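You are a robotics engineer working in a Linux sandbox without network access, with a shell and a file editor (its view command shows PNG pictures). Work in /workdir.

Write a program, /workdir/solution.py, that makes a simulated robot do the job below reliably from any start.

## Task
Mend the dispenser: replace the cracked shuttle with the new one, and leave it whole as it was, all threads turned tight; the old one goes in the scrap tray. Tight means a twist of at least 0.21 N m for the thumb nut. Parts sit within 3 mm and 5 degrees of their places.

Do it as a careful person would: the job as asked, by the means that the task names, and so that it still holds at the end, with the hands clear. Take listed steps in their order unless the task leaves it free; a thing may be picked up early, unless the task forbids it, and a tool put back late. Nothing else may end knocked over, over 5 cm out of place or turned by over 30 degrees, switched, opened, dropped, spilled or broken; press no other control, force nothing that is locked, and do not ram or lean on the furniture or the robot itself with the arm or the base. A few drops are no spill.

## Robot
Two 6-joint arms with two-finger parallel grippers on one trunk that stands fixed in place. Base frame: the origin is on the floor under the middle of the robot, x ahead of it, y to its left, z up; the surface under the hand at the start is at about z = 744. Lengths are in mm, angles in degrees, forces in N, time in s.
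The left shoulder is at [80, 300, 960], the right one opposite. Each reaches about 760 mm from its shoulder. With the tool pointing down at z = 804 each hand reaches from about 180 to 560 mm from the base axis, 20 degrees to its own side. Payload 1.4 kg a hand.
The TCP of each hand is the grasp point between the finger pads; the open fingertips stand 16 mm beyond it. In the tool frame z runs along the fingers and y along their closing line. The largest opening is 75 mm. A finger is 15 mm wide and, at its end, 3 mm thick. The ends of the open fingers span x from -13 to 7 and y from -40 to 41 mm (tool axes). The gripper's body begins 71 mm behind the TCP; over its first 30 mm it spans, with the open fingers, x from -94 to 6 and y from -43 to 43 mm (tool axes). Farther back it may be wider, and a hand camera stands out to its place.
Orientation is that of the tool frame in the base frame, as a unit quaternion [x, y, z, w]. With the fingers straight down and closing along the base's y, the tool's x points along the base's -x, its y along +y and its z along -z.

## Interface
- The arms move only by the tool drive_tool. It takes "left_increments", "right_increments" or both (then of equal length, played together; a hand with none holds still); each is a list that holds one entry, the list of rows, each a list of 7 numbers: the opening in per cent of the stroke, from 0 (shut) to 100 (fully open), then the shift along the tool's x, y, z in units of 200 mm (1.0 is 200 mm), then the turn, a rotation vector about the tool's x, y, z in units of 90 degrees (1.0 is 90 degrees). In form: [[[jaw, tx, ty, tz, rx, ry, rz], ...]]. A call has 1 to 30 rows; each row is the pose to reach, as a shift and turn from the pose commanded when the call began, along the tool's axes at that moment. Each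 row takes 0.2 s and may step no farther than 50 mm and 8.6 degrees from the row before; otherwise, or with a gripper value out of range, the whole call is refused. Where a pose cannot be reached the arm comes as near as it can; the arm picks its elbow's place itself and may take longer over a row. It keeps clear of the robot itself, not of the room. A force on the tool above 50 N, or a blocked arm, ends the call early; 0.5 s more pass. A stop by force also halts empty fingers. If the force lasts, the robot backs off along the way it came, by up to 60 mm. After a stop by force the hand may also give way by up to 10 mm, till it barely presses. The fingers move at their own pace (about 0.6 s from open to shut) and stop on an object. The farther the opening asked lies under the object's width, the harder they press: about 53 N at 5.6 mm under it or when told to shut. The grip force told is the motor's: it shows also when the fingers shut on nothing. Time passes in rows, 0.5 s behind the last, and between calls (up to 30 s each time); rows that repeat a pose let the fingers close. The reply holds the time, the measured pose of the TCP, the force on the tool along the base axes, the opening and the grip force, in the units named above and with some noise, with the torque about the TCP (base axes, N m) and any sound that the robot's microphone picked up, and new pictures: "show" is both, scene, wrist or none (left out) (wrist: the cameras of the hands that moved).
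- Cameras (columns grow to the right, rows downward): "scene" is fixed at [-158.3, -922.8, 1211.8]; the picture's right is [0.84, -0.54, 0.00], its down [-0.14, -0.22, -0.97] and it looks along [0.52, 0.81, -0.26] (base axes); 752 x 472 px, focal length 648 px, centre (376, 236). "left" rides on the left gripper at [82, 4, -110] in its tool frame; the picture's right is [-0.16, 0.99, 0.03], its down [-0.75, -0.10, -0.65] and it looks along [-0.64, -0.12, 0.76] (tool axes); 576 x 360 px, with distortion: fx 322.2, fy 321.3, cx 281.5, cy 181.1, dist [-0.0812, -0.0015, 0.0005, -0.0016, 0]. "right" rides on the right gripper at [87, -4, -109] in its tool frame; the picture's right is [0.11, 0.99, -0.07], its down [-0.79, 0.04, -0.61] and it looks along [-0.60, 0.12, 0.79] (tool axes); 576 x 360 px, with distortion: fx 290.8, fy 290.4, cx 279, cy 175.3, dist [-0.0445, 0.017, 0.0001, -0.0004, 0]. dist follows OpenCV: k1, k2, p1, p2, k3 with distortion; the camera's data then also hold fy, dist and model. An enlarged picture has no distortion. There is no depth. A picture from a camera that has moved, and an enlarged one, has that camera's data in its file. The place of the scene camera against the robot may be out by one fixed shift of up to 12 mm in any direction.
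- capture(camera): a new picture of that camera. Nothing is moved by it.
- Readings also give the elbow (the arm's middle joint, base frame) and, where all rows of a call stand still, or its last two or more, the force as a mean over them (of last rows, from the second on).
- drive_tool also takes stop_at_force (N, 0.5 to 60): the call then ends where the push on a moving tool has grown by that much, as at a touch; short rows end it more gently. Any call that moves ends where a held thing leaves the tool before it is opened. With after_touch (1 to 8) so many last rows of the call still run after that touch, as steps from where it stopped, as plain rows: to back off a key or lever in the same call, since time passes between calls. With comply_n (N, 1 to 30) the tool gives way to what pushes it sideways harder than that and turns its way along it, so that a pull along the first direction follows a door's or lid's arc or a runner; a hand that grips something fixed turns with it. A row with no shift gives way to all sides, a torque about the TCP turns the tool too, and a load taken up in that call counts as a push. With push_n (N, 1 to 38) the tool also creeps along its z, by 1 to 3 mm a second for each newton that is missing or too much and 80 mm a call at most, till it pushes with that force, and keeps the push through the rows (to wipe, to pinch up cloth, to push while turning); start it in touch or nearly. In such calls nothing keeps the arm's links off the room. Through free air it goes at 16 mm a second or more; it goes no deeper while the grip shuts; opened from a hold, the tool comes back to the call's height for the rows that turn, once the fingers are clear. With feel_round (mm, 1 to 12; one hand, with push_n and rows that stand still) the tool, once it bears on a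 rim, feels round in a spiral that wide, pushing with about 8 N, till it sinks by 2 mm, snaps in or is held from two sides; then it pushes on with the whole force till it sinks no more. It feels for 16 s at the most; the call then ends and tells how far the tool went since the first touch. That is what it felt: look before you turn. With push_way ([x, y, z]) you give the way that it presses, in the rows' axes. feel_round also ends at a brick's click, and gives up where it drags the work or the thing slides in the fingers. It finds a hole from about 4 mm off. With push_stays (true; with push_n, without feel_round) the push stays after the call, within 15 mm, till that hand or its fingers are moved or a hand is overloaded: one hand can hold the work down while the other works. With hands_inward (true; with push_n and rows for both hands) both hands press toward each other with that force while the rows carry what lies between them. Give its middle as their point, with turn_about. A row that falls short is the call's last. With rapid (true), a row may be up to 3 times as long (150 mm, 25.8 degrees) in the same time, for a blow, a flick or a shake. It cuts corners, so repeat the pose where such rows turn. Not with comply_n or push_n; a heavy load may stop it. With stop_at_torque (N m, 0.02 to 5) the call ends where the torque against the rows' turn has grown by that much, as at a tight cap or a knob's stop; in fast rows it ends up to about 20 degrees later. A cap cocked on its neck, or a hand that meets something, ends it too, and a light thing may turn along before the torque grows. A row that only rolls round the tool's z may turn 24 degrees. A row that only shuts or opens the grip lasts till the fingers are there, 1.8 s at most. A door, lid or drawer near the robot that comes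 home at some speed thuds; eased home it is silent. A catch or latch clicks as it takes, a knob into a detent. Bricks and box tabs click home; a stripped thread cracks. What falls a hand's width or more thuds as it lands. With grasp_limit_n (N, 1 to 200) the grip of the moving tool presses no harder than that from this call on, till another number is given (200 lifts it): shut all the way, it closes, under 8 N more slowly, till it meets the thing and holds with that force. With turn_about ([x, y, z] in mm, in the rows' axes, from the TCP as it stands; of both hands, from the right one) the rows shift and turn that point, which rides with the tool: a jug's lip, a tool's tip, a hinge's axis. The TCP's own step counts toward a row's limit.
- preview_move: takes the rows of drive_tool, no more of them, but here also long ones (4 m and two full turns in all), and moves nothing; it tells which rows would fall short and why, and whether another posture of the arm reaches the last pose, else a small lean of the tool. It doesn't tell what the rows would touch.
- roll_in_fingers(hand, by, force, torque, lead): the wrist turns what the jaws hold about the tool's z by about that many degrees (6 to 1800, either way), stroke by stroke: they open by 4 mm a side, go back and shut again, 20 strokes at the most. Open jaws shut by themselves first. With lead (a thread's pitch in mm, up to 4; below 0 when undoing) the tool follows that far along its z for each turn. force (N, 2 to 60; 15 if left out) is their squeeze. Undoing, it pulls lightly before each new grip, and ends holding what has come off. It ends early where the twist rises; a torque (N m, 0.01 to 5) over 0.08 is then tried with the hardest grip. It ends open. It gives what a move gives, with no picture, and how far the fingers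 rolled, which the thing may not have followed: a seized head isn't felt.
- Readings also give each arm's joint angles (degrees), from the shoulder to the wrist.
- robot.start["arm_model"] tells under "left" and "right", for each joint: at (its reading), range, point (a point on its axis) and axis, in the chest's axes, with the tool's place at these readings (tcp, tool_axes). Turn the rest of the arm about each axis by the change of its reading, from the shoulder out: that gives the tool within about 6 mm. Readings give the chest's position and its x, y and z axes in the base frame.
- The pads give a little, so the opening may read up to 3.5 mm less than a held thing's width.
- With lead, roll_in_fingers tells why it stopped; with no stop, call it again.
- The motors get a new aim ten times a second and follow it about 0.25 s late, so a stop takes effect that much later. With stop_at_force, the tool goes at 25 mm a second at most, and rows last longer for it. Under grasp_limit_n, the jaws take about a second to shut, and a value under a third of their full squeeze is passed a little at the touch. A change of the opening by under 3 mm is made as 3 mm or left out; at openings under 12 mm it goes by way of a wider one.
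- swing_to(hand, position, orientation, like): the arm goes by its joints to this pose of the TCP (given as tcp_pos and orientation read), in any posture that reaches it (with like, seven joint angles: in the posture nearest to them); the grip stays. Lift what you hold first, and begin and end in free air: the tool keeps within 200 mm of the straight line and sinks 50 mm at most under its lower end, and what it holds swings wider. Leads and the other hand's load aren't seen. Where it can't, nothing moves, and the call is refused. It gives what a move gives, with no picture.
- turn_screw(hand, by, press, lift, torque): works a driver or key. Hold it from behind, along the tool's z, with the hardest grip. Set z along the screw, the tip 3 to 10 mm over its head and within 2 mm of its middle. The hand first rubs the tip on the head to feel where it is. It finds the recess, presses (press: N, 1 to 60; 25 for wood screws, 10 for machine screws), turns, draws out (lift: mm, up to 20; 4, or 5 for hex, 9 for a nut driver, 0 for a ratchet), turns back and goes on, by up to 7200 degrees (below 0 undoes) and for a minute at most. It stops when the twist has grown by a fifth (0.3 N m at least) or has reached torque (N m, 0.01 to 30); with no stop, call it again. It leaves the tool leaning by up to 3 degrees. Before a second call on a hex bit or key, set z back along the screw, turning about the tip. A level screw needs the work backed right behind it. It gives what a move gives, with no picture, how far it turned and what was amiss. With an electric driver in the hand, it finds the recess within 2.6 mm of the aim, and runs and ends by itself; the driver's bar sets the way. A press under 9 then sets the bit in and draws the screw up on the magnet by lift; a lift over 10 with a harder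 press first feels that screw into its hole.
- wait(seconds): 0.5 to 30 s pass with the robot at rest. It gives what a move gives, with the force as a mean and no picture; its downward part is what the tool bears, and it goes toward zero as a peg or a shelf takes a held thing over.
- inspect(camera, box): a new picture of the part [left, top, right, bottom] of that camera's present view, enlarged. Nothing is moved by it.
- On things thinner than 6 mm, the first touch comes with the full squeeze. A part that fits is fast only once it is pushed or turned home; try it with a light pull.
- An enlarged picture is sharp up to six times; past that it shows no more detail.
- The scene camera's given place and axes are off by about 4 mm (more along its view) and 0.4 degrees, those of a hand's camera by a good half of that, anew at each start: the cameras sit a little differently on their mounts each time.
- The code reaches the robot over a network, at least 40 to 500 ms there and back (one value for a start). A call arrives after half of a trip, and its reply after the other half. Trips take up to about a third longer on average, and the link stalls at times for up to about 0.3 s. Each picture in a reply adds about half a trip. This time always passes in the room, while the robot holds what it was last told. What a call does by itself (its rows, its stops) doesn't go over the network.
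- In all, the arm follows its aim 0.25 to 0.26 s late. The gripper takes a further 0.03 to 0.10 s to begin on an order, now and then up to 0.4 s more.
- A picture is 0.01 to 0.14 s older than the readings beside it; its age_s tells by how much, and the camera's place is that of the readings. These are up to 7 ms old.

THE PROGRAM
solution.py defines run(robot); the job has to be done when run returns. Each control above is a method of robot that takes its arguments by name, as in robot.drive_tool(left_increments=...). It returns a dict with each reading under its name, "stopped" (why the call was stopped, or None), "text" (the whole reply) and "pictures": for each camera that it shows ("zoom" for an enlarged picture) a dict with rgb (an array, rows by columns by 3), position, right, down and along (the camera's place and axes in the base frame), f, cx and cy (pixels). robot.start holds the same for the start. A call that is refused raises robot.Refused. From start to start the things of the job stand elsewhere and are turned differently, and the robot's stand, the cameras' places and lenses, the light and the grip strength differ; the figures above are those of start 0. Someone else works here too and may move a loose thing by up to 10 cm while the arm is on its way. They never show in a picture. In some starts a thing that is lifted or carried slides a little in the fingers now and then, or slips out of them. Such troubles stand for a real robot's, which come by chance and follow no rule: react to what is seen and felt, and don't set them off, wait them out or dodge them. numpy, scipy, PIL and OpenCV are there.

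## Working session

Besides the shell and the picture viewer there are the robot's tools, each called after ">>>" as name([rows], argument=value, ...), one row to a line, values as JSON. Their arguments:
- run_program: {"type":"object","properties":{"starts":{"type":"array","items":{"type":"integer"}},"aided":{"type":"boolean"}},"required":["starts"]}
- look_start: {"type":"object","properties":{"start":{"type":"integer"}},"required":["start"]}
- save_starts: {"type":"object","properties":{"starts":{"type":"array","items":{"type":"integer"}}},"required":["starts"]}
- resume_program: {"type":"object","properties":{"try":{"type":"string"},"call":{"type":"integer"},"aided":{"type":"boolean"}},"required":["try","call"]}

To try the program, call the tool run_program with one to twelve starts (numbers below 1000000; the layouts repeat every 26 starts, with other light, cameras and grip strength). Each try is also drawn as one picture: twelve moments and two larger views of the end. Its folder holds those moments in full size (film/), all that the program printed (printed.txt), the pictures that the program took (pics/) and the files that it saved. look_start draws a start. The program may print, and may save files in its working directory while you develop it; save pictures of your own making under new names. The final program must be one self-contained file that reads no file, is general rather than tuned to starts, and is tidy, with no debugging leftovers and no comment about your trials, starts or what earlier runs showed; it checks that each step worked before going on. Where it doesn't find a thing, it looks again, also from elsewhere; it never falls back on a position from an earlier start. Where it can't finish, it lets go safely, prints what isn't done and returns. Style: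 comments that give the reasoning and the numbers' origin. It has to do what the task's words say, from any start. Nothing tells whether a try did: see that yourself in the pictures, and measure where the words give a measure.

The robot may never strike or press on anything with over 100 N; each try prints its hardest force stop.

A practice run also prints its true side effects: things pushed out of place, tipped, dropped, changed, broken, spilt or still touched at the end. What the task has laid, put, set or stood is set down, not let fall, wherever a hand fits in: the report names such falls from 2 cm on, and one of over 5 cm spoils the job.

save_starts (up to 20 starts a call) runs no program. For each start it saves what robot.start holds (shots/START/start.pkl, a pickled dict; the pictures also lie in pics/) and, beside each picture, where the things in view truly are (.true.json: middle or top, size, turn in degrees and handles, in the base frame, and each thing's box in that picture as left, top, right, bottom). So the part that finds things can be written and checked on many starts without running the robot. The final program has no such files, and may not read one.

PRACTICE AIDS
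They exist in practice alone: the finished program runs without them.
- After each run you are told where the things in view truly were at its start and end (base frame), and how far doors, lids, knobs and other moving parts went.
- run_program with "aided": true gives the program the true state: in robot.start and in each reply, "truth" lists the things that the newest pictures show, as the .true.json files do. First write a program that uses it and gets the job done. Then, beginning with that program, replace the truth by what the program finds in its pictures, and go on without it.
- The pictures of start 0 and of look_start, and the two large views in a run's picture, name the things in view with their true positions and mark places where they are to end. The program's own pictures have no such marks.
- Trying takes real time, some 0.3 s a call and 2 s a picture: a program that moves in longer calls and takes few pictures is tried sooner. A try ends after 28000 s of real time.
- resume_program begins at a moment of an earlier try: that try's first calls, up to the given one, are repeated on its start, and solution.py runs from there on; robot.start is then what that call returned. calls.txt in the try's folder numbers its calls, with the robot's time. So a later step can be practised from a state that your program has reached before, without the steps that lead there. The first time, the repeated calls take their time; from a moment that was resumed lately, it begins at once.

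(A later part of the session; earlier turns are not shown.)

```bash
cd /workdir && cat lib/j_job.py
```

```text
# ---------------------------------------------------------------------------
# The shuttles
# ---------------------------------------------------------------------------

# A shuttle's depth is how far its nose is inside the channel. Its stop is behind the guide plate from 60 on.
HOME, PAST, OUT = CHANNEL_END - MOUTH, 69., -14.
# The stop needs the plate 11 mm up; at 19 the top plate would come off the rods.
STOP, LIFT = 11., 15.7
OFF_KNOB = np.array([0., -12., 32.])  # the way by which the fingers leave the knob
# The hopper leaves and meets its seat by so many mm a row, since the nuts lie loose on it.
GENTLY = 0.8


class Exchange:
    """Two hands at the dispenser: the holder raises the hopper by an end of its guide plate, along the rods,
    while the puller slides a shuttle through under it by the knob."""

    def __init__(self, scene, shuttle):
        self.scene, self.shuttle, options = scene, shuttle, []
        self.weight, self.sag = 2., 0.  # of the hopper; the weight (N) is a low guess
        for self.holder, self.end, self.tilt in itertools.product(scene.arms, (-1, 1), (66, 61, 56)):
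            for grasp in self.knob_grasps():
                options.append((self.course(grasp)[0], self.holder, self.end, self.tilt, grasp))
        self.ease, self.holder, self.end, self.tilt, self.grasp = max(options, key=lambda option: option[0])
        log('EXCHANGE', self.ease, self.holder.side, self.end, self.tilt, 0)  #DBG
        if self.ease < 0.1:
            raise Trouble("the two hands can't both get at the dispenser as it stands")

    @property
    def puller(self):
        return self.scene.other(self.holder)

    def knob_grasps(self):
        """Any steeper, and the fingers' heels meet the top plate; any flatter, and the camera meets the table."""
        return [hand_at((0, -52 * self.scene.size, 8), 90, tilt) for tilt in (42, 45, 48)]

    def plate_grasp(self):
        """As near the hopper's middle as the palm can get before it meets the top plate."""
        point = self.scene.size * np.array([(74 - 0.7 * self.tilt) * self.end, 0, GUIDE_SEAT]) + UP
        return hand_at(point, 90 + 90 * self.end, self.tilt)

    def station(self, depth, pitch, height=0., aside=0., yaw=0.):
        """A shuttle's pose on its way. With its knob raised (pitch), the hand clears the robot's stand.

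        The deeper it is, the less it may slant, or its back would stand higher under the plate than its stop.
        """
        scene, pitch = self.scene, min(pitch, np.interp(depth, (12, 50, PAST), (20, 11, 0)))
        nose = scene.at(0, MOUTH + depth - NOSE_HEIGHT * math.sin(math.radians(pitch)), CHANNEL_FLOOR)
        return nose @ upright((aside, 0, height), yaw) @ pose(about(0, -pitch)) @ shift(y=-NOSE * scene.size)

    def depth(self):
        size, T = self.scene.size, inv(self.scene.base.where()) @ self.shuttle.where()
        return apply(T, [0, NOSE * size, NOSE_HEIGHT * size])[1] / size - MOUTH

    def at_home(self, grasp):
        """The merit of the puller's coming to the knob of a shuttle that is home."""
        scene, T = self.scene, self.station(HOME, 0) @ grasp
        with scene.hopper.supposed(scene.at(z=0)):
            room = scene.room(self.puller, scene.old, scene.new, alone=True)
        return room.merit([T, shift(*scene.base.where()[:3, :3] @ OFF_KNOB) @ T], SHUTTLE_WIDTH * scene.size)

    def course(self, grasp):
        """The merit of the puller's whole way with this grasp, and the pitch to do it with."""
        scene = self.scene
        holding = scene.room(self.holder, scene.base, self.shuttle, *scene.mounted(), alone=True)
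        grips = [scene.at(x * self.end, 0, z) @ self.plate_grasp() for x, z in ((0, LIFT), (0, 0), (45, 20))]
        hold = holding.merit(grips, scene.hopper.width + 14)
        if hold <= 0:
            return hold, 0
        with scene.hopper.supposed(scene.at(z=LIFT)):
            room = scene.room(self.puller, scene.old, scene.new, alone=True)
        room.other = self.holder.balls(self.holder.angles_for(grips[0]), scene.hopper.width)

        def merit(pitch):
            poses = [self.station(depth, pitch) @ grasp for depth in (OUT, 12, 30, 50, 60, PAST)]
            return min(room.merit(poses, SHUTTLE_WIDTH * scene.size), 1) - pitch / 100

        way, best = max((merit(pitch), pitch) for pitch in range(0, 21, 4))
        return min(hold, self.at_home(grasp), way), best

    def merit(self, arm, grasp):
        return self.course(grasp)[0] if arm is self.puller and from_the_front(grasp) else 0.

    def hold_up(self):
        """Raise the hopper by finding its weight. Pulled up by position alone it would stick, then jump."""
        scene, arm = self.scene, self.holder
        scene.yield_to_rods()
        raised = scene.at(z=LIFT + self.sag)
        goal, point = raised @ inv(scene.hopper.local), apply(raised, GUIDE_SEAT * scene.size * UP)
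        softness = np.radians(SOFTNESS) @ arm.levers(goal, point)[:, 2] ** 2
        miss = (raised - scene.hopper.where())[2, 3]
        for _ in range(14):
            if miss > LIFT / 2:
                arm.move(goal, GENTLY, self.weight * UP, point)
            else:
                arm.glide(goal, 5, self.weight * UP, point, 0.8)
            scene.feel_load(scene.hopper)
            miss = (raised - scene.hopper.where())[2, 3]
            log('LIFT', self.weight, miss, softness)  #DBG
            if abs(miss) < 0.7:
                return
            self.weight = min(self.weight + 0.75 * min(miss, 9) / softness, 9)
        if abs(miss) > 2:
            raise Trouble("the hopper doesn't rise as it should")

    def lift(self):
        scene = self.scene
        way_out, rest = scene.base.where()[:3, :3] @ [45 * self.end, 0, 20], scene.hopper.local
        scene.take(self.holder, scene.hopper, self.plate_grasp(), 14, way_out)
        # The rods keep the plate in place, so here it is the hand that the grip has squared up.
        scene.look(self.holder)
        scene.hopper.put(scene.base.where() @ rest, self.holder)
        self.hold_up()
        scene.look(self.holder)  # under load the hand lies lower than it is read
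        self.hold_up()

    def check_gap(self, views):
        """The puller's camera looks straight into the gap. If the plate has sagged in the holder's fingers,
        which the rods allow by some 6 degrees, it is held that much higher."""
        scene, level = self.scene, self.scene.hopper.where()
        scene.feel_load(scene.hopper)
        with scene.hopper.supposed(level):
            pads = apply(self.holder.where(), PADS)
            seen = scene.refine(views, scene.hopper, (0.3, 0.05, 1.2, 0.05, 4, 0.05), pads, MATCH + 0.08)
            sag = np.clip(apply(level - scene.hopper.where(), GUIDE_SEAT * scene.size * UP)[2], -2, 6)
        log('GAP', seen, sag)  #DBG
        if seen and abs(sag - self.sag) > 1:
            self.sag = sag
            self.hold_up()

    def take_knob(self):
        scene, shuttle = self.scene, self.shuttle
        scene.stand_by(self.holder)
        scene.take(self.puller, shuttle, self.grasp, 18, scene.base.where()[:3, :3] @ OFF_KNOB)
        # The channel keeps the shuttle level and square, so here it is the hand that the grip has moved.
        place = self.station(self.depth(), 0)
        scene.look(self.puller)
        shuttle.put(place, self.puller)

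    def slide(self, goal, height):
        """Slide the held shuttle to a depth in stages, each too short to drag the dispenser if it is blocked."""
        shuttle = self.shuttle
        pitch, start = self.course(inv(shuttle.local))[1], self.depth()
        for depth in np.linspace(start, goal, math.ceil(abs(goal - start) / 21) + 1)[1:]:
            way = self.scene.base.where()[:3, 1] * np.sign(depth - self.depth())
            aim = self.station(depth, pitch, height) @ inv(shuttle.local)
            for push in (0, 1.2, 2.5):
                lag = self.puller.glide(aim, 6, push * way, tremor=0.7) @ way
                self.scene.feel_load(shuttle)
                log('SLIDE', depth, push, lag)  #DBG
                if lag < 5:
                    break
            else:
                raise Trouble(f"the {shuttle.name} sticks {HOME - self.depth():.0f} mm from home")

    @contextlib.contextmanager
    def raised(self, retreat):
        """Keep the hopper up for the shuttle. After trouble that goes back, lest the plate come down on its stop."""
        self.lift()
        try:
            yield
        except Trouble:
            if self.puller.holds(self.shuttle.width):
                self.slide(retreat, 1)
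            raise
        self.scene.lower_hopper()

    def draw_out(self):
        scene, old = self.scene, self.scene.old
        self.take_knob()
        if self.depth() > PAST:
            self.slide(PAST, 0.5)
        with self.raised(PAST):
            self.check_gap(scene.look(self.puller))
            self.slide(OUT, 1)
            scene.see_load(scene.look(self.holder), old)
            if self.depth() > -2:
                self.slide(OUT, 1)
        scene.hopper.put(scene.base.where(), scene.base)
        self.puller.way_out = 5 * UP

    def from_the_side(self):
        """The puller's camera sees little but the knob. The holder's shows how the new shuttle lies in the fingers.

        Sideways the pads hold it true to 1.5 mm at the nose, which is better than this view could tell.
        """
        scene, new, view = self.scene, self.scene.new, self.scene.look(self.holder)[0]
        scene.feel_load(new)
        T, share = fit_in_patch(view, view.teal(), new.body, new.where(), (0.05, 3, 3, 6, 0.05, 0.05),
                                [scene.base.placed(), scene.hopper.placed()], apply(self.puller.where(), PADS))
        log('SIDE', share, offset(np.eye(4), inv(new.where()) @ T)); overlay('side', view, [(new.body, T)], scene.placed(new))  #DBG
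        if share < 0.4:
            raise Trouble("the new shuttle isn't seen in the fingers")
        new.put(T, self.puller)

    def enter(self):
        """Bring the new shuttle's nose into the channel, which is only 2 mm wider.

        So it comes aslant: one corner goes in with room to spare, then sideways to its wall, which guides the rest.
        """
        scene, arm, new = self.scene, self.puller, self.scene.new
        self.from_the_side()
        room, (merit, pitch) = scene.room(arm, new), self.course(inv(new.local))
        if merit <= 0:
            raise Trouble("the new shuttle has slid too far in the fingers")

        def at(depth, height, aside, yaw):
            return self.station(depth, pitch, height, aside, yaw) @ inv(new.local)

        yaw = max((10, -10, 6, -6, 2, -2), key=lambda angle: abs(angle) / 40 + np.tanh(
            2 * room.merit([at(depth, 2, 0, angle) for depth in (-10, 5)], new.width)))
        side = np.sign(yaw)
        # The stop has under 5 mm of headroom, so several heights are tried.
        for height in (2.2, 3.4, 1., 2.2, 4.6, -0.2):
            arm.settle(at(-11, height, -6 * side, yaw))
            self.check_gap(scene.look(arm, scene.at(0, MOUTH, GUIDE_SEAT + 6)[:3, 3], 100))
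            self.from_the_side()
            arm.settle(at(-7, height, -6 * side, yaw), 1.2)
            log('NOSE', yaw, (inv(self.station(0, pitch)) @ new.where() @ [0, NOSE * scene.size, 0, 1])[:3] - [0, NOSE * scene.size, 0])  #DBG
            for depth, aside, slant in ((2, -6, 1), (5, 7, 1), (12, 3, 0.3), (20, 0, 0)):
                arm.glide(at(depth, height, aside * side, slant * yaw), 4, tremor=0.8)
                scene.feel_load(new)
                log('ENTER', height, depth, (inv(self.station(0, pitch)) @ new.where() @ [0, NOSE * scene.size, 0, 1])[:3] - [0, NOSE * scene.size, 0])  #DBG
                if self.depth() < depth - 6:
                    break
            else:
                return
        raise Trouble("the new shuttle doesn't go into the channel")

    def slide_in(self):
        scene, arm, new = self.scene, self.puller, self.scene.new
        if new.carrier is scene.base:
            self.take_knob()
        else:
            scene.bring(new, self.merit, [(1.5, grasp) for grasp in self.knob_grasps()])
            scene.go(arm, self.station(OUT - 12, self.course(inv(new.local))[1], 6) @ inv(new.local))
            scene.look(arm)
            arm.way_out = 5 * UP
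        if self.depth() < PAST - 5:
            with self.raised(OUT):
                if self.depth() < 5:
                    self.enter()
                self.slide(PAST, 1.5)
                scene.refine(scene.look(self.holder) + scene.look(arm), new, IN_CHANNEL)
                if self.depth() < PAST - 4:
                    self.slide(PAST + 2, 1)
        # Its place is at the channel's end wall. The push there stays under the 7 N that move the dispenser.
        self.slide(HOME - 5, 0.5)
        arm.glide(self.station(HOME + 1.5, 0) @ inv(new.local), 4, 2 * scene.base.where()[:3, 1], tremor=0.6)
        scene.hopper.put(scene.base.where(), scene.base)  # by now no stop can be under it
        scene.leave_in_channel(new)
        scene.see(arm, new)
        log('HOME', self.depth() - HOME)  #DBG
        if new.carrier is not scene.base or self.depth() < HOME - 1.6:
            raise Trouble("the new shuttle isn't home")


# ---------------------------------------------------------------------------
# The job
# ---------------------------------------------------------------------------

class Job(Handling):
    """Each step goes on from wherever the things are, so it can be tried again after trouble."""

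    scrapped = False

    def yield_to_rods(self):
        """The rods keep the held hopper in its place and square, so a seeming miss there is an error in the hand's
        pose. To work against it would only jam the plate on their threads."""
        plate = self.hopper.where() @ shift(z=GUIDE_SEAT * self.size)
        miss = offset(plate, self.base.where()) * [1, 1, 0, 0, 0, 1]
        log('YIELD', miss)  #DBG
        self.hopper.put(nudged(self.hopper.where(), miss, plate[:3, 3]), self.hopper.carrier)

    def lower_hopper(self):
        arm, height = self.hopper.carrier, 0.
        with contextlib.suppress(Trouble):
            self.feel_load(self.hopper)
            self.yield_to_rods()
            seat = self.base.where() @ inv(self.hopper.local)
            # Held up on its way, it either sticks on the rods or rests on the stop of a shuttle that is half in.
            held_up = arm.move(seat, GENTLY)[2] < -3 and arm.glide(seat, tremor=0.6)[2] < -STOP / 2
            log('LOWERED', (self.hopper.where() - self.base.where())[2, 3])  #DBG
            if held_up:
                arm.release(self.hopper.width + 14)
                views, parts = self.look(arm), (self.hopper, self.top)
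                height = max((0, *STOP + np.arange(-2, 3)), key=lambda z: evidence(
                    views, [(part.body, self.at(z=z)) for part in parts], [self.base.placed()]))
                log('PROPPED', height)  #DBG
        self.hopper.put(self.at(z=height), self.base)
        arm.release(self.hopper.width + 14)
        self.stand_by(arm)

    def leave_in_channel(self, shuttle):
        arm, depth = shuttle.carrier, (inv(self.base.where()) @ shuttle.where())[1, 3]
        shuttle.put(self.at(z=CHANNEL_FLOOR) @ shift(y=min(depth, CHANNEL_END - NOSE)), self.base)
        arm.release(shuttle.width + 18)
        arm.way_out = self.base.where()[:3, :3] @ OFF_KNOB
        arm.leave()

    def in_channel(self, shuttle):
        x, y, z = apply(inv(self.at(0, MOUTH, CHANNEL_FLOOR)) @ shuttle.where(), [0, NOSE * self.size, 0])
        return abs(x) < 8 and abs(z) < 10 and 10 < y < 110

    def turning_hold(self, angle):
        """The best hold on the sides of the top plate for turning the dispenser: (merit, arm, grasp)."""
        base, options = self.base, []
        ends = base.where(), base.where() @ pose(about(2, angle))
        for arm, way, tilt in itertools.product(self.arms, (1, -1), range(9, 60, 8)):
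            grasp, merit = hand_at((-8 * way, 0, (NUT_SEAT - 8) * self.size), 90 - 90 * way, tilt), 1.
            for T in ends:
                with base.supposed(T):
                    room = self.room(arm, self.top, alone=True)
                merit = min(merit, room.merit([shift(z=z) @ T @ grasp for z in (0, 40)], base.width + 14))
            options.append((merit - abs(tilt - 25) / 200, arm, grasp))
        return max(options, key=lambda option: option[0])

    def turn_dispenser(self, angle):
        """Turn it on the spot. The nuts have to be on."""
        base, goal = self.base, self.base.where() @ pose(about(2, angle))
        merit, arm, grasp = self.turning_hold(angle)
        log('STAND', merit, arm.side, angle)  #DBG
        if merit <= 0:
            raise Trouble("neither arm can turn the dispenser")
        self.stand_by(self.other(arm))
        self.take(arm, base, grasp, 14, 32 * UP)
        relief = 8 * UP  # about half its weight, so that it slides easily
        try:
            arm.move(arm.where(), 5, relief)
            arm.glide(goal @ inv(base.local), 5, relief)
            arm.move(shift(z=(goal - base.where())[2, 3]) @ arm.where(), 5)
        finally:
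            middle = apply(base.where(), NUT_SEAT * self.size * UP)
            base.put(upright((*middle[:2], self.table), bearing(base.where()[:3, 0])))
            arm.release(base.width + 14)
        arm.leave()
        self.look(arm)
        log('STOOD', offset(base.where(), goal))  #DBG
        if abs(offset(base.where(), goal)[5]) > 8:
            raise Trouble("the dispenser hasn't turned with the hand")

    def make_room(self):
        """If the hands can hardly both get at the dispenser as it stands, turn it, and no farther than need be."""
        start, room = self.base.where(), self.room(self.arms[0], self.base, *self.mounted(), alone=True)

        def spare(angle):
            """It is to leave room for fingers round other things."""
            dots = apply(start @ pose(about(2, angle)), self.base.body.dots)
            return min(room.gaps(dots).min() - 30, on_map(self.back_room, dots).min() - 15)

        def ease(angle):
            turning = self.turning_hold(angle)[0] if angle else 1
            with self.base.supposed(start @ pose(about(2, angle))), contextlib.suppress(Trouble):
                return min(Exchange(self, self.old).ease, turning)
            return -math.inf

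        best, least = (-0.5, None), min(spare(0) - 1, 0)
        for angle in sorted(range(-90, 91, 15), key=abs):
            cost = 0.2 * (angle != 0) + abs(angle) / 200
            if 0.85 - cost > best[0] and min(map(spare, np.linspace(0, angle, 7))) > least:
                best = max(best, (min(ease(angle), 0.85) - cost, angle), key=lambda option: option[0])
        if best[1] is None:
            raise Trouble("the two hands can't both get at the dispenser, however it is turned")
        if best[1]:
            self.turn_dispenser(best[1])

    def turn_back(self):
        angle = offset(self.base.where(), self.place)[5]
        if abs(angle) > 10:
            self.turn_dispenser(angle)

    def take_off(self, nut, rod):
        hand = NutHand(self, nut, rod)
        if nut.carrier is self.base:
            hand.unscrew()
        elif nut.carrier is None:
            hand.fetch()
        if nut.carrier is not self.top:
            hand.park()

    def tray_spot(self, arm, grasp):
        """The best place in the tray for the cracked shuttle in this grasp, with its merit."""
        room, best = self.room(arm, self.old, alone=True), (0., None)
        # Held by the knob, it is let down nose first, so that the slanting fingers stay clear of the rim.
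        lie = shift(y=NOSE * self.size) @ pose(about(0, -6 * from_the_front(grasp))) @ shift(y=-(NOSE + 3) * self.size)
        for end, turn, x, y in itertools.product((0, 180), (0, -12, 12, -24, 24), (0, -12, 12), (0, -6, 6)):
            spot = self.tray.where() @ upright((x, y, TRAY_FLOOR), end + turn) @ lie
            at_rim = apply(spot, self.old.body.dots) * [1, 1, 0] + (self.tray.where()[2, 3] + TRAY_RIM - 2) * UP
            merit = min((room.gaps(at_rim).min() - 4) / 12, 1.5)
            if merit > best[0]:
                merit = min(merit, room.merit([spot @ grasp, shift(*HOVER) @ spot @ grasp], self.old.width + 12))
                best = max(best, (merit, spot), key=lambda option: option[0])
        return best[0] - 0.15, best[1]

    def scrap(self):
        old = self.old
        if old.carrier is self.base:
            Exchange(self, old).draw_out()
        for thing in (old, self.tray):
            if not thing.known():
                self.seek(thing)
        if self.scrapped and self.in_tray():
            return
        # If it has merely fallen into the tray, one try is made to take it up and lay it down properly.
        self.scrapped = self.in_tray()
        arm = self.bring(old, lambda a, grasp: self.tray_spot(a, grasp)[0])

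        def spot():
            T = self.tray_spot(arm, inv(old.local))[1]
            if T is None:
                raise Trouble("the hand can't get into the scrap tray")
            return T

        self.stand_by(self.other(arm))
        self.go(arm, shift(*HOVER) @ spot() @ inv(old.local))
        views = [self.picture(arm)]
        blind = from_the_front(inv(old.local))
        if not blind:
            self.see_load(views, old)
        if not self.refine(views, self.tray, (6, 6, 3, 0.7, 0.7, 2)):
            self.tray.lose()
            raise Trouble("the scrap tray isn't where it was")
        try:
            self.set_down(old, spot(), 12, HOVER, 20 if blind else 10)  # unseen, its nose may have drooped
        except Trouble:
            self.tray.lose()
            raise
        self.scrapped = True
        self.face(arm, self.tray.where()[:3, 3], 0, 0, 300)
        views = [self.picture(arm)]
        self.refine(views, self.tray, (6, 6, 3, 0.7, 0.7, 2))
        if not self.refine(views, old, (8, 8, 4, 6, 2, 5), old.where()[:3, 3]) and not self.note(old, views):
            old.lose()
        if not self.in_tray():
            raise Trouble("the cracked shuttle isn't seen lying flat in the scrap tray")

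    def in_tray(self):
        if not self.old.known() or self.old.carrier or lean(self.old.where()) > 9:  # on the rim it leans by 13
            return False
        corners = apply(inv(self.tray.where()) @ self.old.where(), self.old.body.starts)
        return (np.abs(corners[:, :2]) < self.tray.body.starts[:, :2].max(0) + 6).all()

    def put_on(self, nut, rod):
        hand = NutHand(self, nut, rod)
        if nut.carrier is self.base:
            hand.approach(hand.middle)
        else:
            if nut.carrier is hand.arm:
                hand.park()  # after trouble it is gripped anew
            hand.fetch()
            hand.set_on_rod()
        hand.run_down()
        hand.let_go()

    def level(self, hands):
        """Bring both nuts to bear with the top plate level.

        The plate is a seesaw on the hopper. Tipped, it loads the lower nut three times as much as the other, so
        that one stops at once while the other turns on and on. Level, it stops both after a short turn.
        """
        last = math.inf
        for hand in 12 * hands:
            turned = hand.wring(SNUG, 150, 5)
            if max(last, turned) < 25:
                return
            if turned < 4:
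                hand.slacken(30)
            last = turned
        raise Trouble("the thumb nuts don't come to bear")

    def tighten(self):
        """By turns. From snug to tight is about 25 degrees, and a stop comes late: hence short, slow strokes."""
        hands = [NutHand(self, nut, rod) for nut, rod in zip(self.nuts, (-ROD_X, ROD_X))][::-1]
        self.level(hands)
        # Poor pads slip before TIGHT is reached. The nuts must then at least withstand what is asked.
        for twist in [TIGHT] * 6 + [ASKED]:
            if max(hand.wring(twist, 27, 2) for hand in hands) < math.inf:
                break
        else:
            raise Trouble("the thumb nuts don't get tight")
        if max(hand.rise for hand in hands) > 3:
            raise Trouble("the thumb nuts are tight, but the top plate sits too high")

    def back_off(self):
        """After trouble: note what has been lost, let go of what is fast in the dispenser, and lay a shuttle aside."""
        if self.hopper.carrier in self.arms:
            self.lower_hopper()
        for arm in self.arms:
            load = next((t for t in self.things if t.carrier is arm), None)
            if load in (self.old, self.new) and self.in_channel(load):
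                self.leave_in_channel(load)
            elif load is None or not arm.holds(load.width):
                if load is not None:
                    load.lose()
                if arm.opening == 0:
                    arm.release(min(max(arm.width(), 25) + 15, STROKE))
                arm.leave()
        for shuttle in (self.old, self.new):
            if shuttle.carrier in self.arms:
                self.lay_aside(shuttle)

    def give_up(self):
        for thing in (*self.nuts, self.old, self.new):
            with contextlib.suppress(Trouble):
                if thing.carrier in self.arms:
                    self.lay_aside(thing)
        self.fold()

    def fold(self):
        for arm in self.arms:
            with contextlib.suppress(Trouble):
                self.stand_by(arm)

    def steps(self):
        rods = list(zip(("first", "second"), self.nuts, (-ROD_X, ROD_X)))
        return ([("finding the things", self.survey), ("making room for the hands", self.make_room)]
                + [(f"taking off the {name} nut", functools.partial(self.take_off, *rod)) for name, *rod in rods]
                + [("scrapping the cracked shuttle", self.scrap),
                   ("fitting the new shuttle", lambda: Exchange(self, self.new).slide_in())]
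                + [(f"putting back the {name} nut", functools.partial(self.put_on, *rod)) for name, *rod in rods]
                + [("turning the dispenser back", self.turn_back), ("tightening the nuts", self.tighten)])

    def attempt(self, name, step):
        for _ in range(10):
            try:
                step()
                return True
            except (Trouble, ValueError, cv2.error) as trouble:  # the latter two from a fit with nothing to go by
                print(f"Trouble in {name}: {trouble}.")
                log('TROUBLE', name, trouble)  #DBG
            for _ in range(3):
                with contextlib.suppress(Trouble):
                    self.back_off()
                    break
        return False


def run(robot):
    job = Job(robot)
    steps = job.steps()
    while steps and job.attempt(*steps[0]):
        steps.pop(0)
    if steps:
        job.give_up()
        print("Not done: " + "; ".join(name for name, _ in steps) + ".")
    else:
        job.fold()
        print("Done: the new shuttle is in, both nuts are tight, and the cracked shuttle lies in the scrap tray.")
```

```bash
cd /workdir && cat lib/d_arm.py lib/b_shapes.py
```

```text
# ---------------------------------------------------------------------------
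# An arm with its hand and camera
# ---------------------------------------------------------------------------

STROKE = 75.
# A finger's outline as its own camera sees it (tool axes, y counted from the pad): up the outer
# edge, over the tip and down the pad's far edge.
FINGER = np.array([[6, 19.85, -42], [5.95, 7.45, -12.4], [5.85, 2.6, 15], [5, 0.15, 15.15],
                   [-5, 0, 14.8], [-17.15, 0, 1.3], [-34.6, 1.2, -17.9], [-53, 2.2, -39.9]])
# The same finger as convex blocks, each between two cross-sections (z, far x, thickness).
FINGER_SECTIONS = [(15.5, -5, 2.7), (-12.4, -30, 7.5), (-40, -54, 20), (-54, -97, 25), (-72, -97, 27)]
# A finger as balls (x, y from the pad, z, radius); likewise the gripper's body, its motor and the camera's stalk.
FINGER_BALLS = np.array([(x, r, z, r) for z, r, xs in [
    (14, 1.5, (4.5, -3.5)), (8, 2, (4, -9)), (1, 2.5, (3.5, -5, -14.5)), (-12, 3.7, (2, -12, -26)),
    (-26, 6.5, (-1, -18, -35)), (-42, 10, (-4, -25, -46)), (-60, 12, (-6, -30, -52, -72))] for x in xs]
    + [(-91, 18, -58, 7)])
BODY_BALLS = np.array([(x, y, -86, 16) for x in (-9, -44, -79) for y in (-40, -13, 13, 40)]
                      + [(-44, 0, -125, 30), (-44, 0, -160, 32)] + [(x, 0, -128, 12) for x in (10, 35, 60)], float)
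CAMERA_BALL = np.array([0., 0., -12., 18.])  # in the camera's own axes
# The corner of the fingertip that is lowest when the hand is tilted.
TIP = np.array([6., 0., 15.5])
PADS = np.array([0., 0., 8.])  # where they bear on what the fingertips hold
# Degrees that a joint yields for each N mm, from its lag against the torque reading (80 and 10 N m/rad).
SOFTNESS = np.degrees(1 / np.array([80e3, 80e3, 80e3, 10e3, 10e3, 10e3]))
# Friction holds a joint up to half a degree off its command. A tremor of twice that frees it.
TREMOR = np.array([0.9, 1., -1.4, 1., 1., 1.])
UP = np.array([0., 0., 1.])


def hand_at(point, heading, tilt):
    """The tool pose that has the fingertip's lowest corner at a point."""
    R = hand_axes(heading, tilt)
    return pose(R, np.asarray(point, float) - R @ TIP)


class Arm:
    """Moves a hand to true poses: the readings are corrected by joint offsets and by the last look."""

    def __init__(self, link, side):
        self.link, self.side = link, side
        self.linkage = Linkage(link.start, side)
        self.offsets = np.zeros(6)    # true joint angles less read ones
        self.residue = np.zeros(6)    # what the last look showed beyond that
        self.trim = np.zeros(6)       # what is added to the joints' command against sag
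        self.commanded = self.reading()
        self.opening = STROKE
        self.way_out = None           # the shift that brings the hand out from among things
        self.given_mount = inv(self.reading()) @ View(link.start["pictures"][side]).camera
        self.mount = self.given_mount

    def reading(self):
        state = self.link.state
        return pose(Rotation.from_quat(state[self.side + "_orientation"]).as_matrix(), state[self.side + "_tcp_pos"])

    def width(self):
        return self.link.state[self.side + "_gripper_width"]

    def angles(self):
        return self.linkage.angles(self.reading())

    def pose_at(self, q):
        return nudged(self.linkage.tool(q + self.offsets), self.residue)

    def angles_for(self, T):
        return self.linkage.angles(nudged(T, -self.residue)) - self.offsets

    def where(self):
        """The true pose of the tool."""
        return self.pose_at(self.angles())

    def correct(self, true_pose):
        self.residue = offset(self.linkage.tool(self.angles() + self.offsets), true_pose)

    def slack(self, T):
        return self.linkage.slack(self.angles_for(T))

    def hand_blocks(self):
        """Convex blocks, in tool axes, that cover the fingers and the gripper's body."""
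        half = self.width() / 2
        blocks = [np.array([[x, side * (half + y), z] for z, far, thick in pair for x in (6, far) for y in (0, thick)])
                  for side in (-1, 1) for pair in zip(FINGER_SECTIONS, FINGER_SECTIONS[1:])]
        wide = max(half + 27, 45)
        return blocks + [np.array(list(itertools.product((8, -94), (-wide, wide), (-68, -100))))]

    def balls(self, q, opening):
        """Middles and radii of balls that cover the arm in a posture, the fingers' first."""
        shoulder, elbow, wrist, hub, tool = self.linkage.frames(q + self.offsets)
        finger = FINGER_BALLS + [0, opening / 2, 0, 0]
        camera = np.r_[apply(self.mount, CAMERA_BALL[:3]), CAMERA_BALL[3]]
        hand = np.vstack([finger, finger * [1, -1, 1, 1], BODY_BALLS, camera])
        steps = np.linspace(0.2, 1, 6)[:, None]
        links = np.vstack([a[:3, 3] + steps * (b - a)[:3, 3] for a, b in ((shoulder, elbow), (elbow, wrist))]
                          + [apply(hub, [[0, 0, 0], [-62, 0, 0]])])[2:]
        return np.vstack([apply(tool, hand[:, :3]), links]) + self.residue[:3], np.r_[hand[:, 3], [34] * len(links)]

    def play(self, postures, openings=None, **options):
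        """Run through postures, one a row. Returns whether a stop that was asked for ended them."""
        openings = [self.opening] * len(postures) if openings is None else openings
        for first in range(0, len(postures), 30):
            poses = [self.linkage.tool(np.clip(q, *(self.linkage.limits + [1, -1]).T)) for q in postures[first:][:30]]
            steps = [inv(self.commanded) @ T for T in poses]
            rows = [np.r_[100 * opening / STROKE, step[:3, 3] / 200, rotvec(step) / 90].tolist()
                    for step, opening in zip(steps, openings[first:])]
            reply = self.link.call("drive_tool", **{self.side + "_increments": [rows]}, **(options or {"rapid": True}))
            self.commanded, self.opening = poses[-1], openings[first + len(rows) - 1]
            if reply["stopped"] or "short by" in reply["text"]:
                self.relax()
                if options:
                    return True
                raise Trouble(f"the {self.side} arm stopped: {reply['stopped'] or 'it fell short'}")
        return False

    def relax(self):
        """Command the pose that is read. The arm stops pressing, and its command is known exactly again."""
        self.commanded = self.reading()
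        with contextlib.suppress(Trouble):
            self.link.call("swing_to", hand=self.side, position=self.commanded[:3, 3].tolist(),
                           orientation=Rotation.from_matrix(self.commanded[:3, :3]).as_quat().tolist(),
                           like=list(self.link.state[self.side + "_joint angles"]))

    def levers(self, T, point):
        """How far a point that rides with the tool at T moves for a radian of each joint."""
        q, local = self.angles_for(T), apply(inv(T), point)
        return np.array([apply(self.pose_at(q + 0.01 * e), local) - point for e in np.eye(6)]) / math.radians(0.01)

    def pressing(self, T, force=None, point=None):
        """The command under which the soft joints come to rest at T while the tool presses with a force.

        Merely commanding a pose beyond would press sideways too, since the wrist yields much more one way.
        """
        q = self.angles_for(T)
        if self.linkage.slack(q) < -3:
            raise Trouble(f"the {self.side} arm can't reach {T[:3, 3].round()}")
        if force is None:
            return q + self.trim
        return q + self.trim + SOFTNESS * (self.levers(T, T[:3, 3] if point is None else point) @ force)

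    def line(self, q, step):
        """Postures along the tool's straight line from the present command, one for each row."""
        way = offset(self.commanded, self.linkage.tool(q))
        count = max(1, math.ceil(max(norm(way[:3]) / step, norm(way[3:]) / 10)))
        return [self.linkage.angles(nudged(self.commanded, way * k / count)) for k in range(1, count + 1)]

    def move(self, goal, step=15., force=None, point=None):
        """Move in a straight line. Returns the shift that is still missing."""
        self.play(self.line(self.pressing(goal, force, point), step))
        return (goal - self.where())[:3, 3]

    def glide(self, goal, step=8., force=None, point=None, tremor=0.9):
        """Like move(), with a tremor that fades at the end."""
        postures = self.line(self.pressing(goal, force, point), step)
        fading = np.arange(tremor, 0.35 * min(tremor, 1), -0.15 * min(tremor, 1))[1:]
        sizes = np.r_[[tremor] * len(postures), fading, 0]
        postures += postures[-1:] * (len(fading) + 1)
        self.play([q + TREMOR * size * (-1) ** (len(sizes) - k) for k, (q, size) in enumerate(zip(postures, sizes))])
        log('  glide miss', offset(self.where(), goal))  #DBG
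        return (goal - self.where())[:3, 3]

    def settle(self, goal, tolerance=1.5):
        """Glide to a pose in free air, and trim the command until the readings show it reached."""
        for tremor in (0.9, 0.9, 1.15, 1.3):
            if norm(self.glide(goal, 10., tremor=tremor)) < tolerance:
                return
            self.trim = np.clip(self.trim + 0.65 * (self.angles_for(goal) - self.angles()), -1.5, 1.5)
        if norm((goal - self.where())[:3, 3]) > tolerance + 4.5:
            raise Trouble(f"the {self.side} hand does not get to its aim")

    def descend(self, goal, way_out):
        """Come in among things, along the way that will lead out again."""
        lined_up = shift(*0.7 * way_out) @ goal
        if norm(self.move(lined_up)) > 4.5:
            self.settle(lined_up, 2.5)
        self.way_out = way_out
        self.settle(goal, 2.5)

    def grip(self, opening):
        self.opening = opening
        self.play([self.linkage.angles(self.commanded)])

    def release(self, opening):
        """Stop pressing first, or the hand would jump as the fingers open."""
        with contextlib.suppress(Trouble):
            self.play([self.angles()] * 2, [self.opening, opening])
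        if self.width() < opening - 5:
            self.grip(opening)

    def leave(self):
        if self.way_out is not None:
            way, self.way_out = self.way_out, None
            self.move(shift(*way) @ self.where())

    def holds(self, width):
        """Whether the fingers are shut on something this wide. The pads give by up to 3.5 mm."""
        return self.opening == 0 and width - 6 < self.width() < width + 2.5

    def twist(self, point):
        """Torque on the tool about the upright through a point (N m, anticlockwise from above)."""
        force, torque = (self.link.state[self.side + key] for key in ("_ft_force", "_ft_torque"))
        return torque[2] + np.cross(self.where()[:3, 3] - point, force)[2] / 1000

    def picture(self, around=None, span=None):
        """A picture of the hand's camera; enlarged to a height of `span` mm around a point if given."""
        camera = self.where() @ self.mount
        if around is None:
            view = View(self.link.call("capture", camera=self.side)["pictures"][self.side])
        else:
            whole = View(self.link.start["pictures"][self.side])
            whole.camera = camera
            size = np.array([whole.width, whole.height])
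            part = np.clip(span * whole.focal[1] / norm(around - camera[:3, 3]) / whole.height, 1 / 6, 0.95)
            corner = np.clip(whole.project(around) - size * part / 2, 0, size * (1 - part))
            box = [int(v) for v in np.r_[corner, corner + size * part]]
            view = View(self.link.call("inspect", camera=self.side, box=box)["pictures"]["zoom"])
        view.camera = camera
        for block in self.hand_blocks():
            view.paint(view.clear, apply(self.where(), block), 0)
        view.clear = cv2.erode(view.clear, np.ones((5, 5)))
        return view

    def learn_mount(self, shots):
        """Find where the camera truly sits on the hand, from the outline of the black fingers.

        shots: [(view, opening)]. The camera's given place is good to about 2 mm, its axes to 0.2 degrees.
        """
        counts = (18, 12, 3, 4, 8, 10, 10)
        edge = np.repeat(np.arange(7), counts)
        spans = np.diff(FINGER, axis=0)[edge]
        points = FINGER[edge] + np.concatenate([(np.arange(n) + 0.5) / n for n in counts])[:, None] * spans
        spans /= np.linalg.norm(spans, axis=1)[:, None]
        mirror, error, share = np.array([1, -1, 1]), np.zeros(3), 0.
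        for reach in (16, 12, 9, 6, 4, 3, 2, 2):
            rates, misses = [], []
            for view, opening in shots:
                placed, view.camera = view.camera, shift(*error) @ self.given_mount
                both = points + [0, opening / 2, 0]
                both = np.vstack([both, both * mirror])
                pixels, normals = view.across(both, np.vstack([spans, -spans * mirror]))
                steps, colours = view.profiles(pixels, normals, reach)
                grey = (colours.mean(2) / 16) ** 2
                # The finger's edge is the steepest rise out of the dark, going outward.
                rise = grey[:, 2:] - grey[:, :-2]
                place, height = peaks(steps[1:-1], rise * (cv2.erode(grey, np.ones((1, 9)))[:, 1:-1] < 85), 1)
                found = (height[:, 0] > 6) & (pixels > 3).all(1) & (pixels < [view.width - 4, view.height - 4]).all(1)
                rates.append(np.stack([((view.project(both - 0.1 * e) - pixels) * normals).sum(1)
                                       for e in np.eye(3)], 1)[found] * 10)
                misses.append(place[found, 0])
                view.camera = placed
            J, miss = np.vstack(rates), np.concatenate(misses)
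            weight = 3 / reach ** 2 / (1 + (miss / (0.3 * reach)) ** 2) ** 2
            error += np.linalg.solve(J.T @ (J * weight[:, None]) + np.eye(3) / 4, J.T @ (weight * miss) - error / 4)
            share = (np.abs(miss) < 0.7).sum() / (2 * len(points) * len(shots))
        log('mount', self.side, error, share)  #DBG
        self.mount = shift(*error) @ self.given_mount
        return share > 0.5


class Link:
    """The robot's controls, with the newest readings kept at hand."""

    def __init__(self, robot):
        self.robot, self.start, self.state = robot, robot.start, robot.start

    def call(self, control, **arguments):
        try:
            reply = getattr(self.robot, control)(**arguments)
        except self.robot.Refused as refusal:
            raise Trouble(f"{control} was refused: {refusal}") from refusal
        record(control, arguments, reply)  #DBG
        if "left_tcp_pos" in reply:
            self.state = reply
        return reply
# ---------------------------------------------------------------------------
# Shapes
# ---------------------------------------------------------------------------

def disc(radius, x=0., y=0.):
    a = np.linspace(0, 2 * np.pi, 32, endpoint=False)
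    return np.c_[x + radius * np.cos(a), y + radius * np.sin(a)]


def rect(x0, x1, y0, y1, corner=0.):
    middles = [(x1 - corner, y1 - corner), (x0 + corner, y1 - corner),
               (x0 + corner, y0 + corner), (x1 - corner, y0 + corner)]
    if not corner:
        return np.array(middles, float)
    arcs = [np.radians(90 * k + np.linspace(0, 90, 4)) for k in range(4)]
    return np.vstack([m + corner * np.c_[np.cos(a), np.sin(a)] for m, a in zip(middles, arcs)])


class Prism:
    """An upright convex prism. A hole shows only its mouth and hides nothing."""

    def __init__(self, outline, low, high, hole=False, seam=True):
        self.low, self.high, self.hole, self.seam = low, high, hole, seam
        ahead = np.roll(outline, -1, 0)
        side = ahead - outline
        self.normal = np.c_[side[:, 1], -side[:, 0]] / np.linalg.norm(side, axis=1)[:, None]
        self.reach = (self.normal * outline).sum(1)
        self.sharp = (self.normal * np.roll(self.normal, 1, 0)).sum(1) < 0.6
        one = np.ones(len(outline))
        self.planes = np.vstack([np.c_[self.normal, 0 * one], [0, 0, -1], [0, 0, 1]])
        self.levels = np.r_[self.reach, -low, high]
        # Edges in the order: lower rim, upper rim, uprights.
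        self.starts = np.vstack([np.c_[outline, low * one], np.c_[outline, high * one], np.c_[outline, low * one]])
        self.ends = np.vstack([np.c_[ahead, low * one], np.c_[ahead, high * one], np.c_[outline, high * one]])
        self.middle = self.starts[:2 * len(one)].mean(0)
        self.radius = np.linalg.norm(self.starts - self.middle, axis=1).max()

    def shown(self, eye):
        """Which edges are creases or outlines as seen from the eye."""
        front = (self.normal @ eye[:2] > self.reach) & (not self.hole)
        return np.r_[(front & self.seam) | (eye[2] < self.low), front | (eye[2] > self.high),
                     (front != np.roll(front, 1)) | (front & self.sharp)]

    def hides(self, eye, rays, grow):
        """Which of the lines from the eye to eye + ray pass through the prism."""
        to = self.middle - eye
        near = to @ to - (rays @ to) ** 2 / (rays * rays).sum(1) < (self.radius + 2 * abs(grow)) ** 2
        if near.any():
            rate = rays[near] @ self.planes.T
            t = (self.levels + grow - self.planes @ eye) / np.where(rate == 0, 1e-9, rate)
            enter, leave = np.where(rate < 0, t, 0).max(1), np.where(rate >= 0, t, 1).min(1)
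            near[near] = np.maximum(enter, 0) < np.minimum(leave, 1)
        return near


class Body:
    """A rigid thing made of prisms, at some multiple of their size."""

    def __init__(self, prisms, size=1.):
        self.prisms, self.size = prisms, size
        self.starts = np.vstack([p.starts for p in prisms]) * size
        self.spans = np.vstack([p.ends for p in prisms]) * size - self.starts

    def edges(self, eye, step):
        """Points and directions along the edges that face the eye, a visual angle `step` apart."""
        on = np.concatenate([p.shown(eye / self.size) for p in self.prisms])
        starts, spans = self.starts[on], self.spans[on]
        to = starts + spans / 2 - eye
        angle = np.linalg.norm(np.cross(spans, to), axis=1) / (to * to).sum(1)
        total = np.r_[0, np.cumsum(angle)]
        at = np.arange(step / 2, total[-1], step)
        i = np.searchsorted(total, at, "right") - 1
        return (starts[i] + ((at - total[i]) / angle[i])[:, None] * spans[i],
                spans[i] / np.linalg.norm(spans[i], axis=1)[:, None])

    def hides(self, eye, points, grow):
        eye, hidden = eye / self.size, np.zeros(len(points), bool)
        rays = points / self.size - eye
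        for prism in self.prisms:
            if not prism.hole:
                hidden |= prism.hides(eye, rays, grow)
        return hidden

    def blocks(self):
        """The corners of each solid prism."""
        return [p.starts[:2 * len(p.reach)] * self.size for p in self.prisms if not p.hole]

    def dots(self):
        """Points on the edges, about 12 mm apart."""
        points = np.vstack([self.starts + t * self.spans for t in np.linspace(0, 1, 9)])
        return points[np.unique(np.round(points / 12), axis=0, return_index=True)[1]]


class Parts:
    """The dispenser's parts. The figures are the product's proportions, measured in enlarged pictures
    and stated for a plate length of 126 mm; `size` is this specimen's multiple of that.

    Dispenser frame: origin on the table under the hopper, x along the plates, y away from the bead cup.
    A nut's origin is the middle of its underside, a shuttle's the point of its underside that
    belongs under the hopper.
    """

    def __init__(self, size):
        self.size = size
        rods = [Prism(disc(2.9, x), 66.5, 163.6) for x in (-50, 50)]
        plate = rect(-63, 63, -26, 26, 5.4)
        self.base = Body([Prism(rect(-66.7, 66.7, -86.8, 75.6), 3.5, 9.8),
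                          Prism(rect(-29.7, 29.7, -78.4, -26), 9.8, 21.7),
                          Prism(rect(-27.4, 27.4, -76, -27), 9.8, 21.7, hole=True),
                          Prism(rect(-62.8, 62.8, -25.9, 72), 9.8, 49.6),
                          Prism(rect(-62.8, -16.9, -25.9, 72), 49.6, 66.5, seam=False),
                          Prism(rect(16.9, 62.8, -25.9, 72), 49.6, 66.5, seam=False)] + rods, size)
        self.guide = Body([Prism(plate, 66.6, 74.6)], size)
        self.top = Body([Prism(plate, 144.9, 152.6), Prism(disc(8.8), 152.6, 170.1),
                         Prism(disc(24.5), 74.6, 144.9)], size)
        self.nut = Body([Prism(disc(8), 0, 4), Prism(disc(12.5), 4, 15),
                         Prism(disc(3.6), 0, 15, hole=True)], size)
        self.shuttle = Body([Prism(rect(-16, 16, -46, 66), 0, 15.8),
                             Prism(rect(-15.6, 15.6, -59.5, -46.2), 0.3, 29.4),
                             Prism(rect(-15.9, 15.9, 58.2, 66), 15.8, 27.5, seam=False),
                             Prism(disc(6), 0, 15.8, hole=True)], size)


# Landmarks in the same frames and at the same size.
ROD_X, ROD_TOP, NUT_SEAT, GUIDE_SEAT = 50., 164., 152.6, 66.6
CHANNEL_FLOOR, MOUTH, CHANNEL_END = 50., -26., 67.7
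NOSE, NOSE_HEIGHT, KNOB = 66., 19., -52.8
NUT_WIDTH, PLATE_WIDTH = 25., 52.
SHUTTLE_WIDTH, KNOB_WIDTH, BAR_HEIGHT = 32., 13.3, 15.8
TRAY_RIM, TRAY_FLOOR = 30., 4.


def spun(body, angle):
    """A shuttle rolled about the long axis of its bar."""
    middle = shift(z=BAR_HEIGHT / 2 * body.size)
    return middle @ pose(about(1, angle)) @ inv(middle)


def lying(body, angle):
    """A body's pose on the plane z = 0, rolled by an angle. A fallen shuttle may lie on its side or back."""
    return shift(z=-apply(spun(body, angle), body.starts)[:, 2].min()) @ spun(body, angle)


def roll_of(T):
    """How far a thing is rolled about its y, to the nearest quarter turn."""
    return wrap(90 * round(bearing((T[2, 2], -T[2, 0])) / 90))


def tray_body(half_width, half_length, height):
    """Four walls, 3 mm thick."""
    w, n = half_width, half_length
    walls = [rect(x - 1.5, x + 1.5, -n, n) for x in (-w, w)] + [rect(-w, w, y - 1.5, y + 1.5) for y in (-n, n)]
    return Body([Prism(wall, 0, height) for wall in walls] + [Prism(rect(-w, w, -n, n), 0, 1.)])


class Thing:
    """A body, and where it is believed to be: on a carrier (a thing or a hand), on the table, or unknown."""

    def __init__(self, name, carrier=None, local=None, colour=None):
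        self.name, self.carrier, self.local, self.colour = name, carrier, local, colour
        self.body, self.width, self.last_seen = None, None, None

    def known(self):
        return self.local is not None and (not isinstance(self.carrier, Thing) or self.carrier.known())

    def where(self):
        return self.local if self.carrier is None else self.carrier.where() @ self.local

    def put(self, T, carrier=None):
        self.carrier, self.local = carrier, T if carrier is None else inv(carrier.where()) @ T

    @contextlib.contextmanager
    def supposed(self, T):
        """For planning: believe for a while that the thing is at T."""
        believed = self.carrier, self.local
        self.put(T)
        try:
            yield
        finally:
            self.carrier, self.local = believed

    def lose(self):
        self.last_seen, self.carrier, self.local = self.where(), None, None

    def placed(self):
        return self.body, self.where()
```

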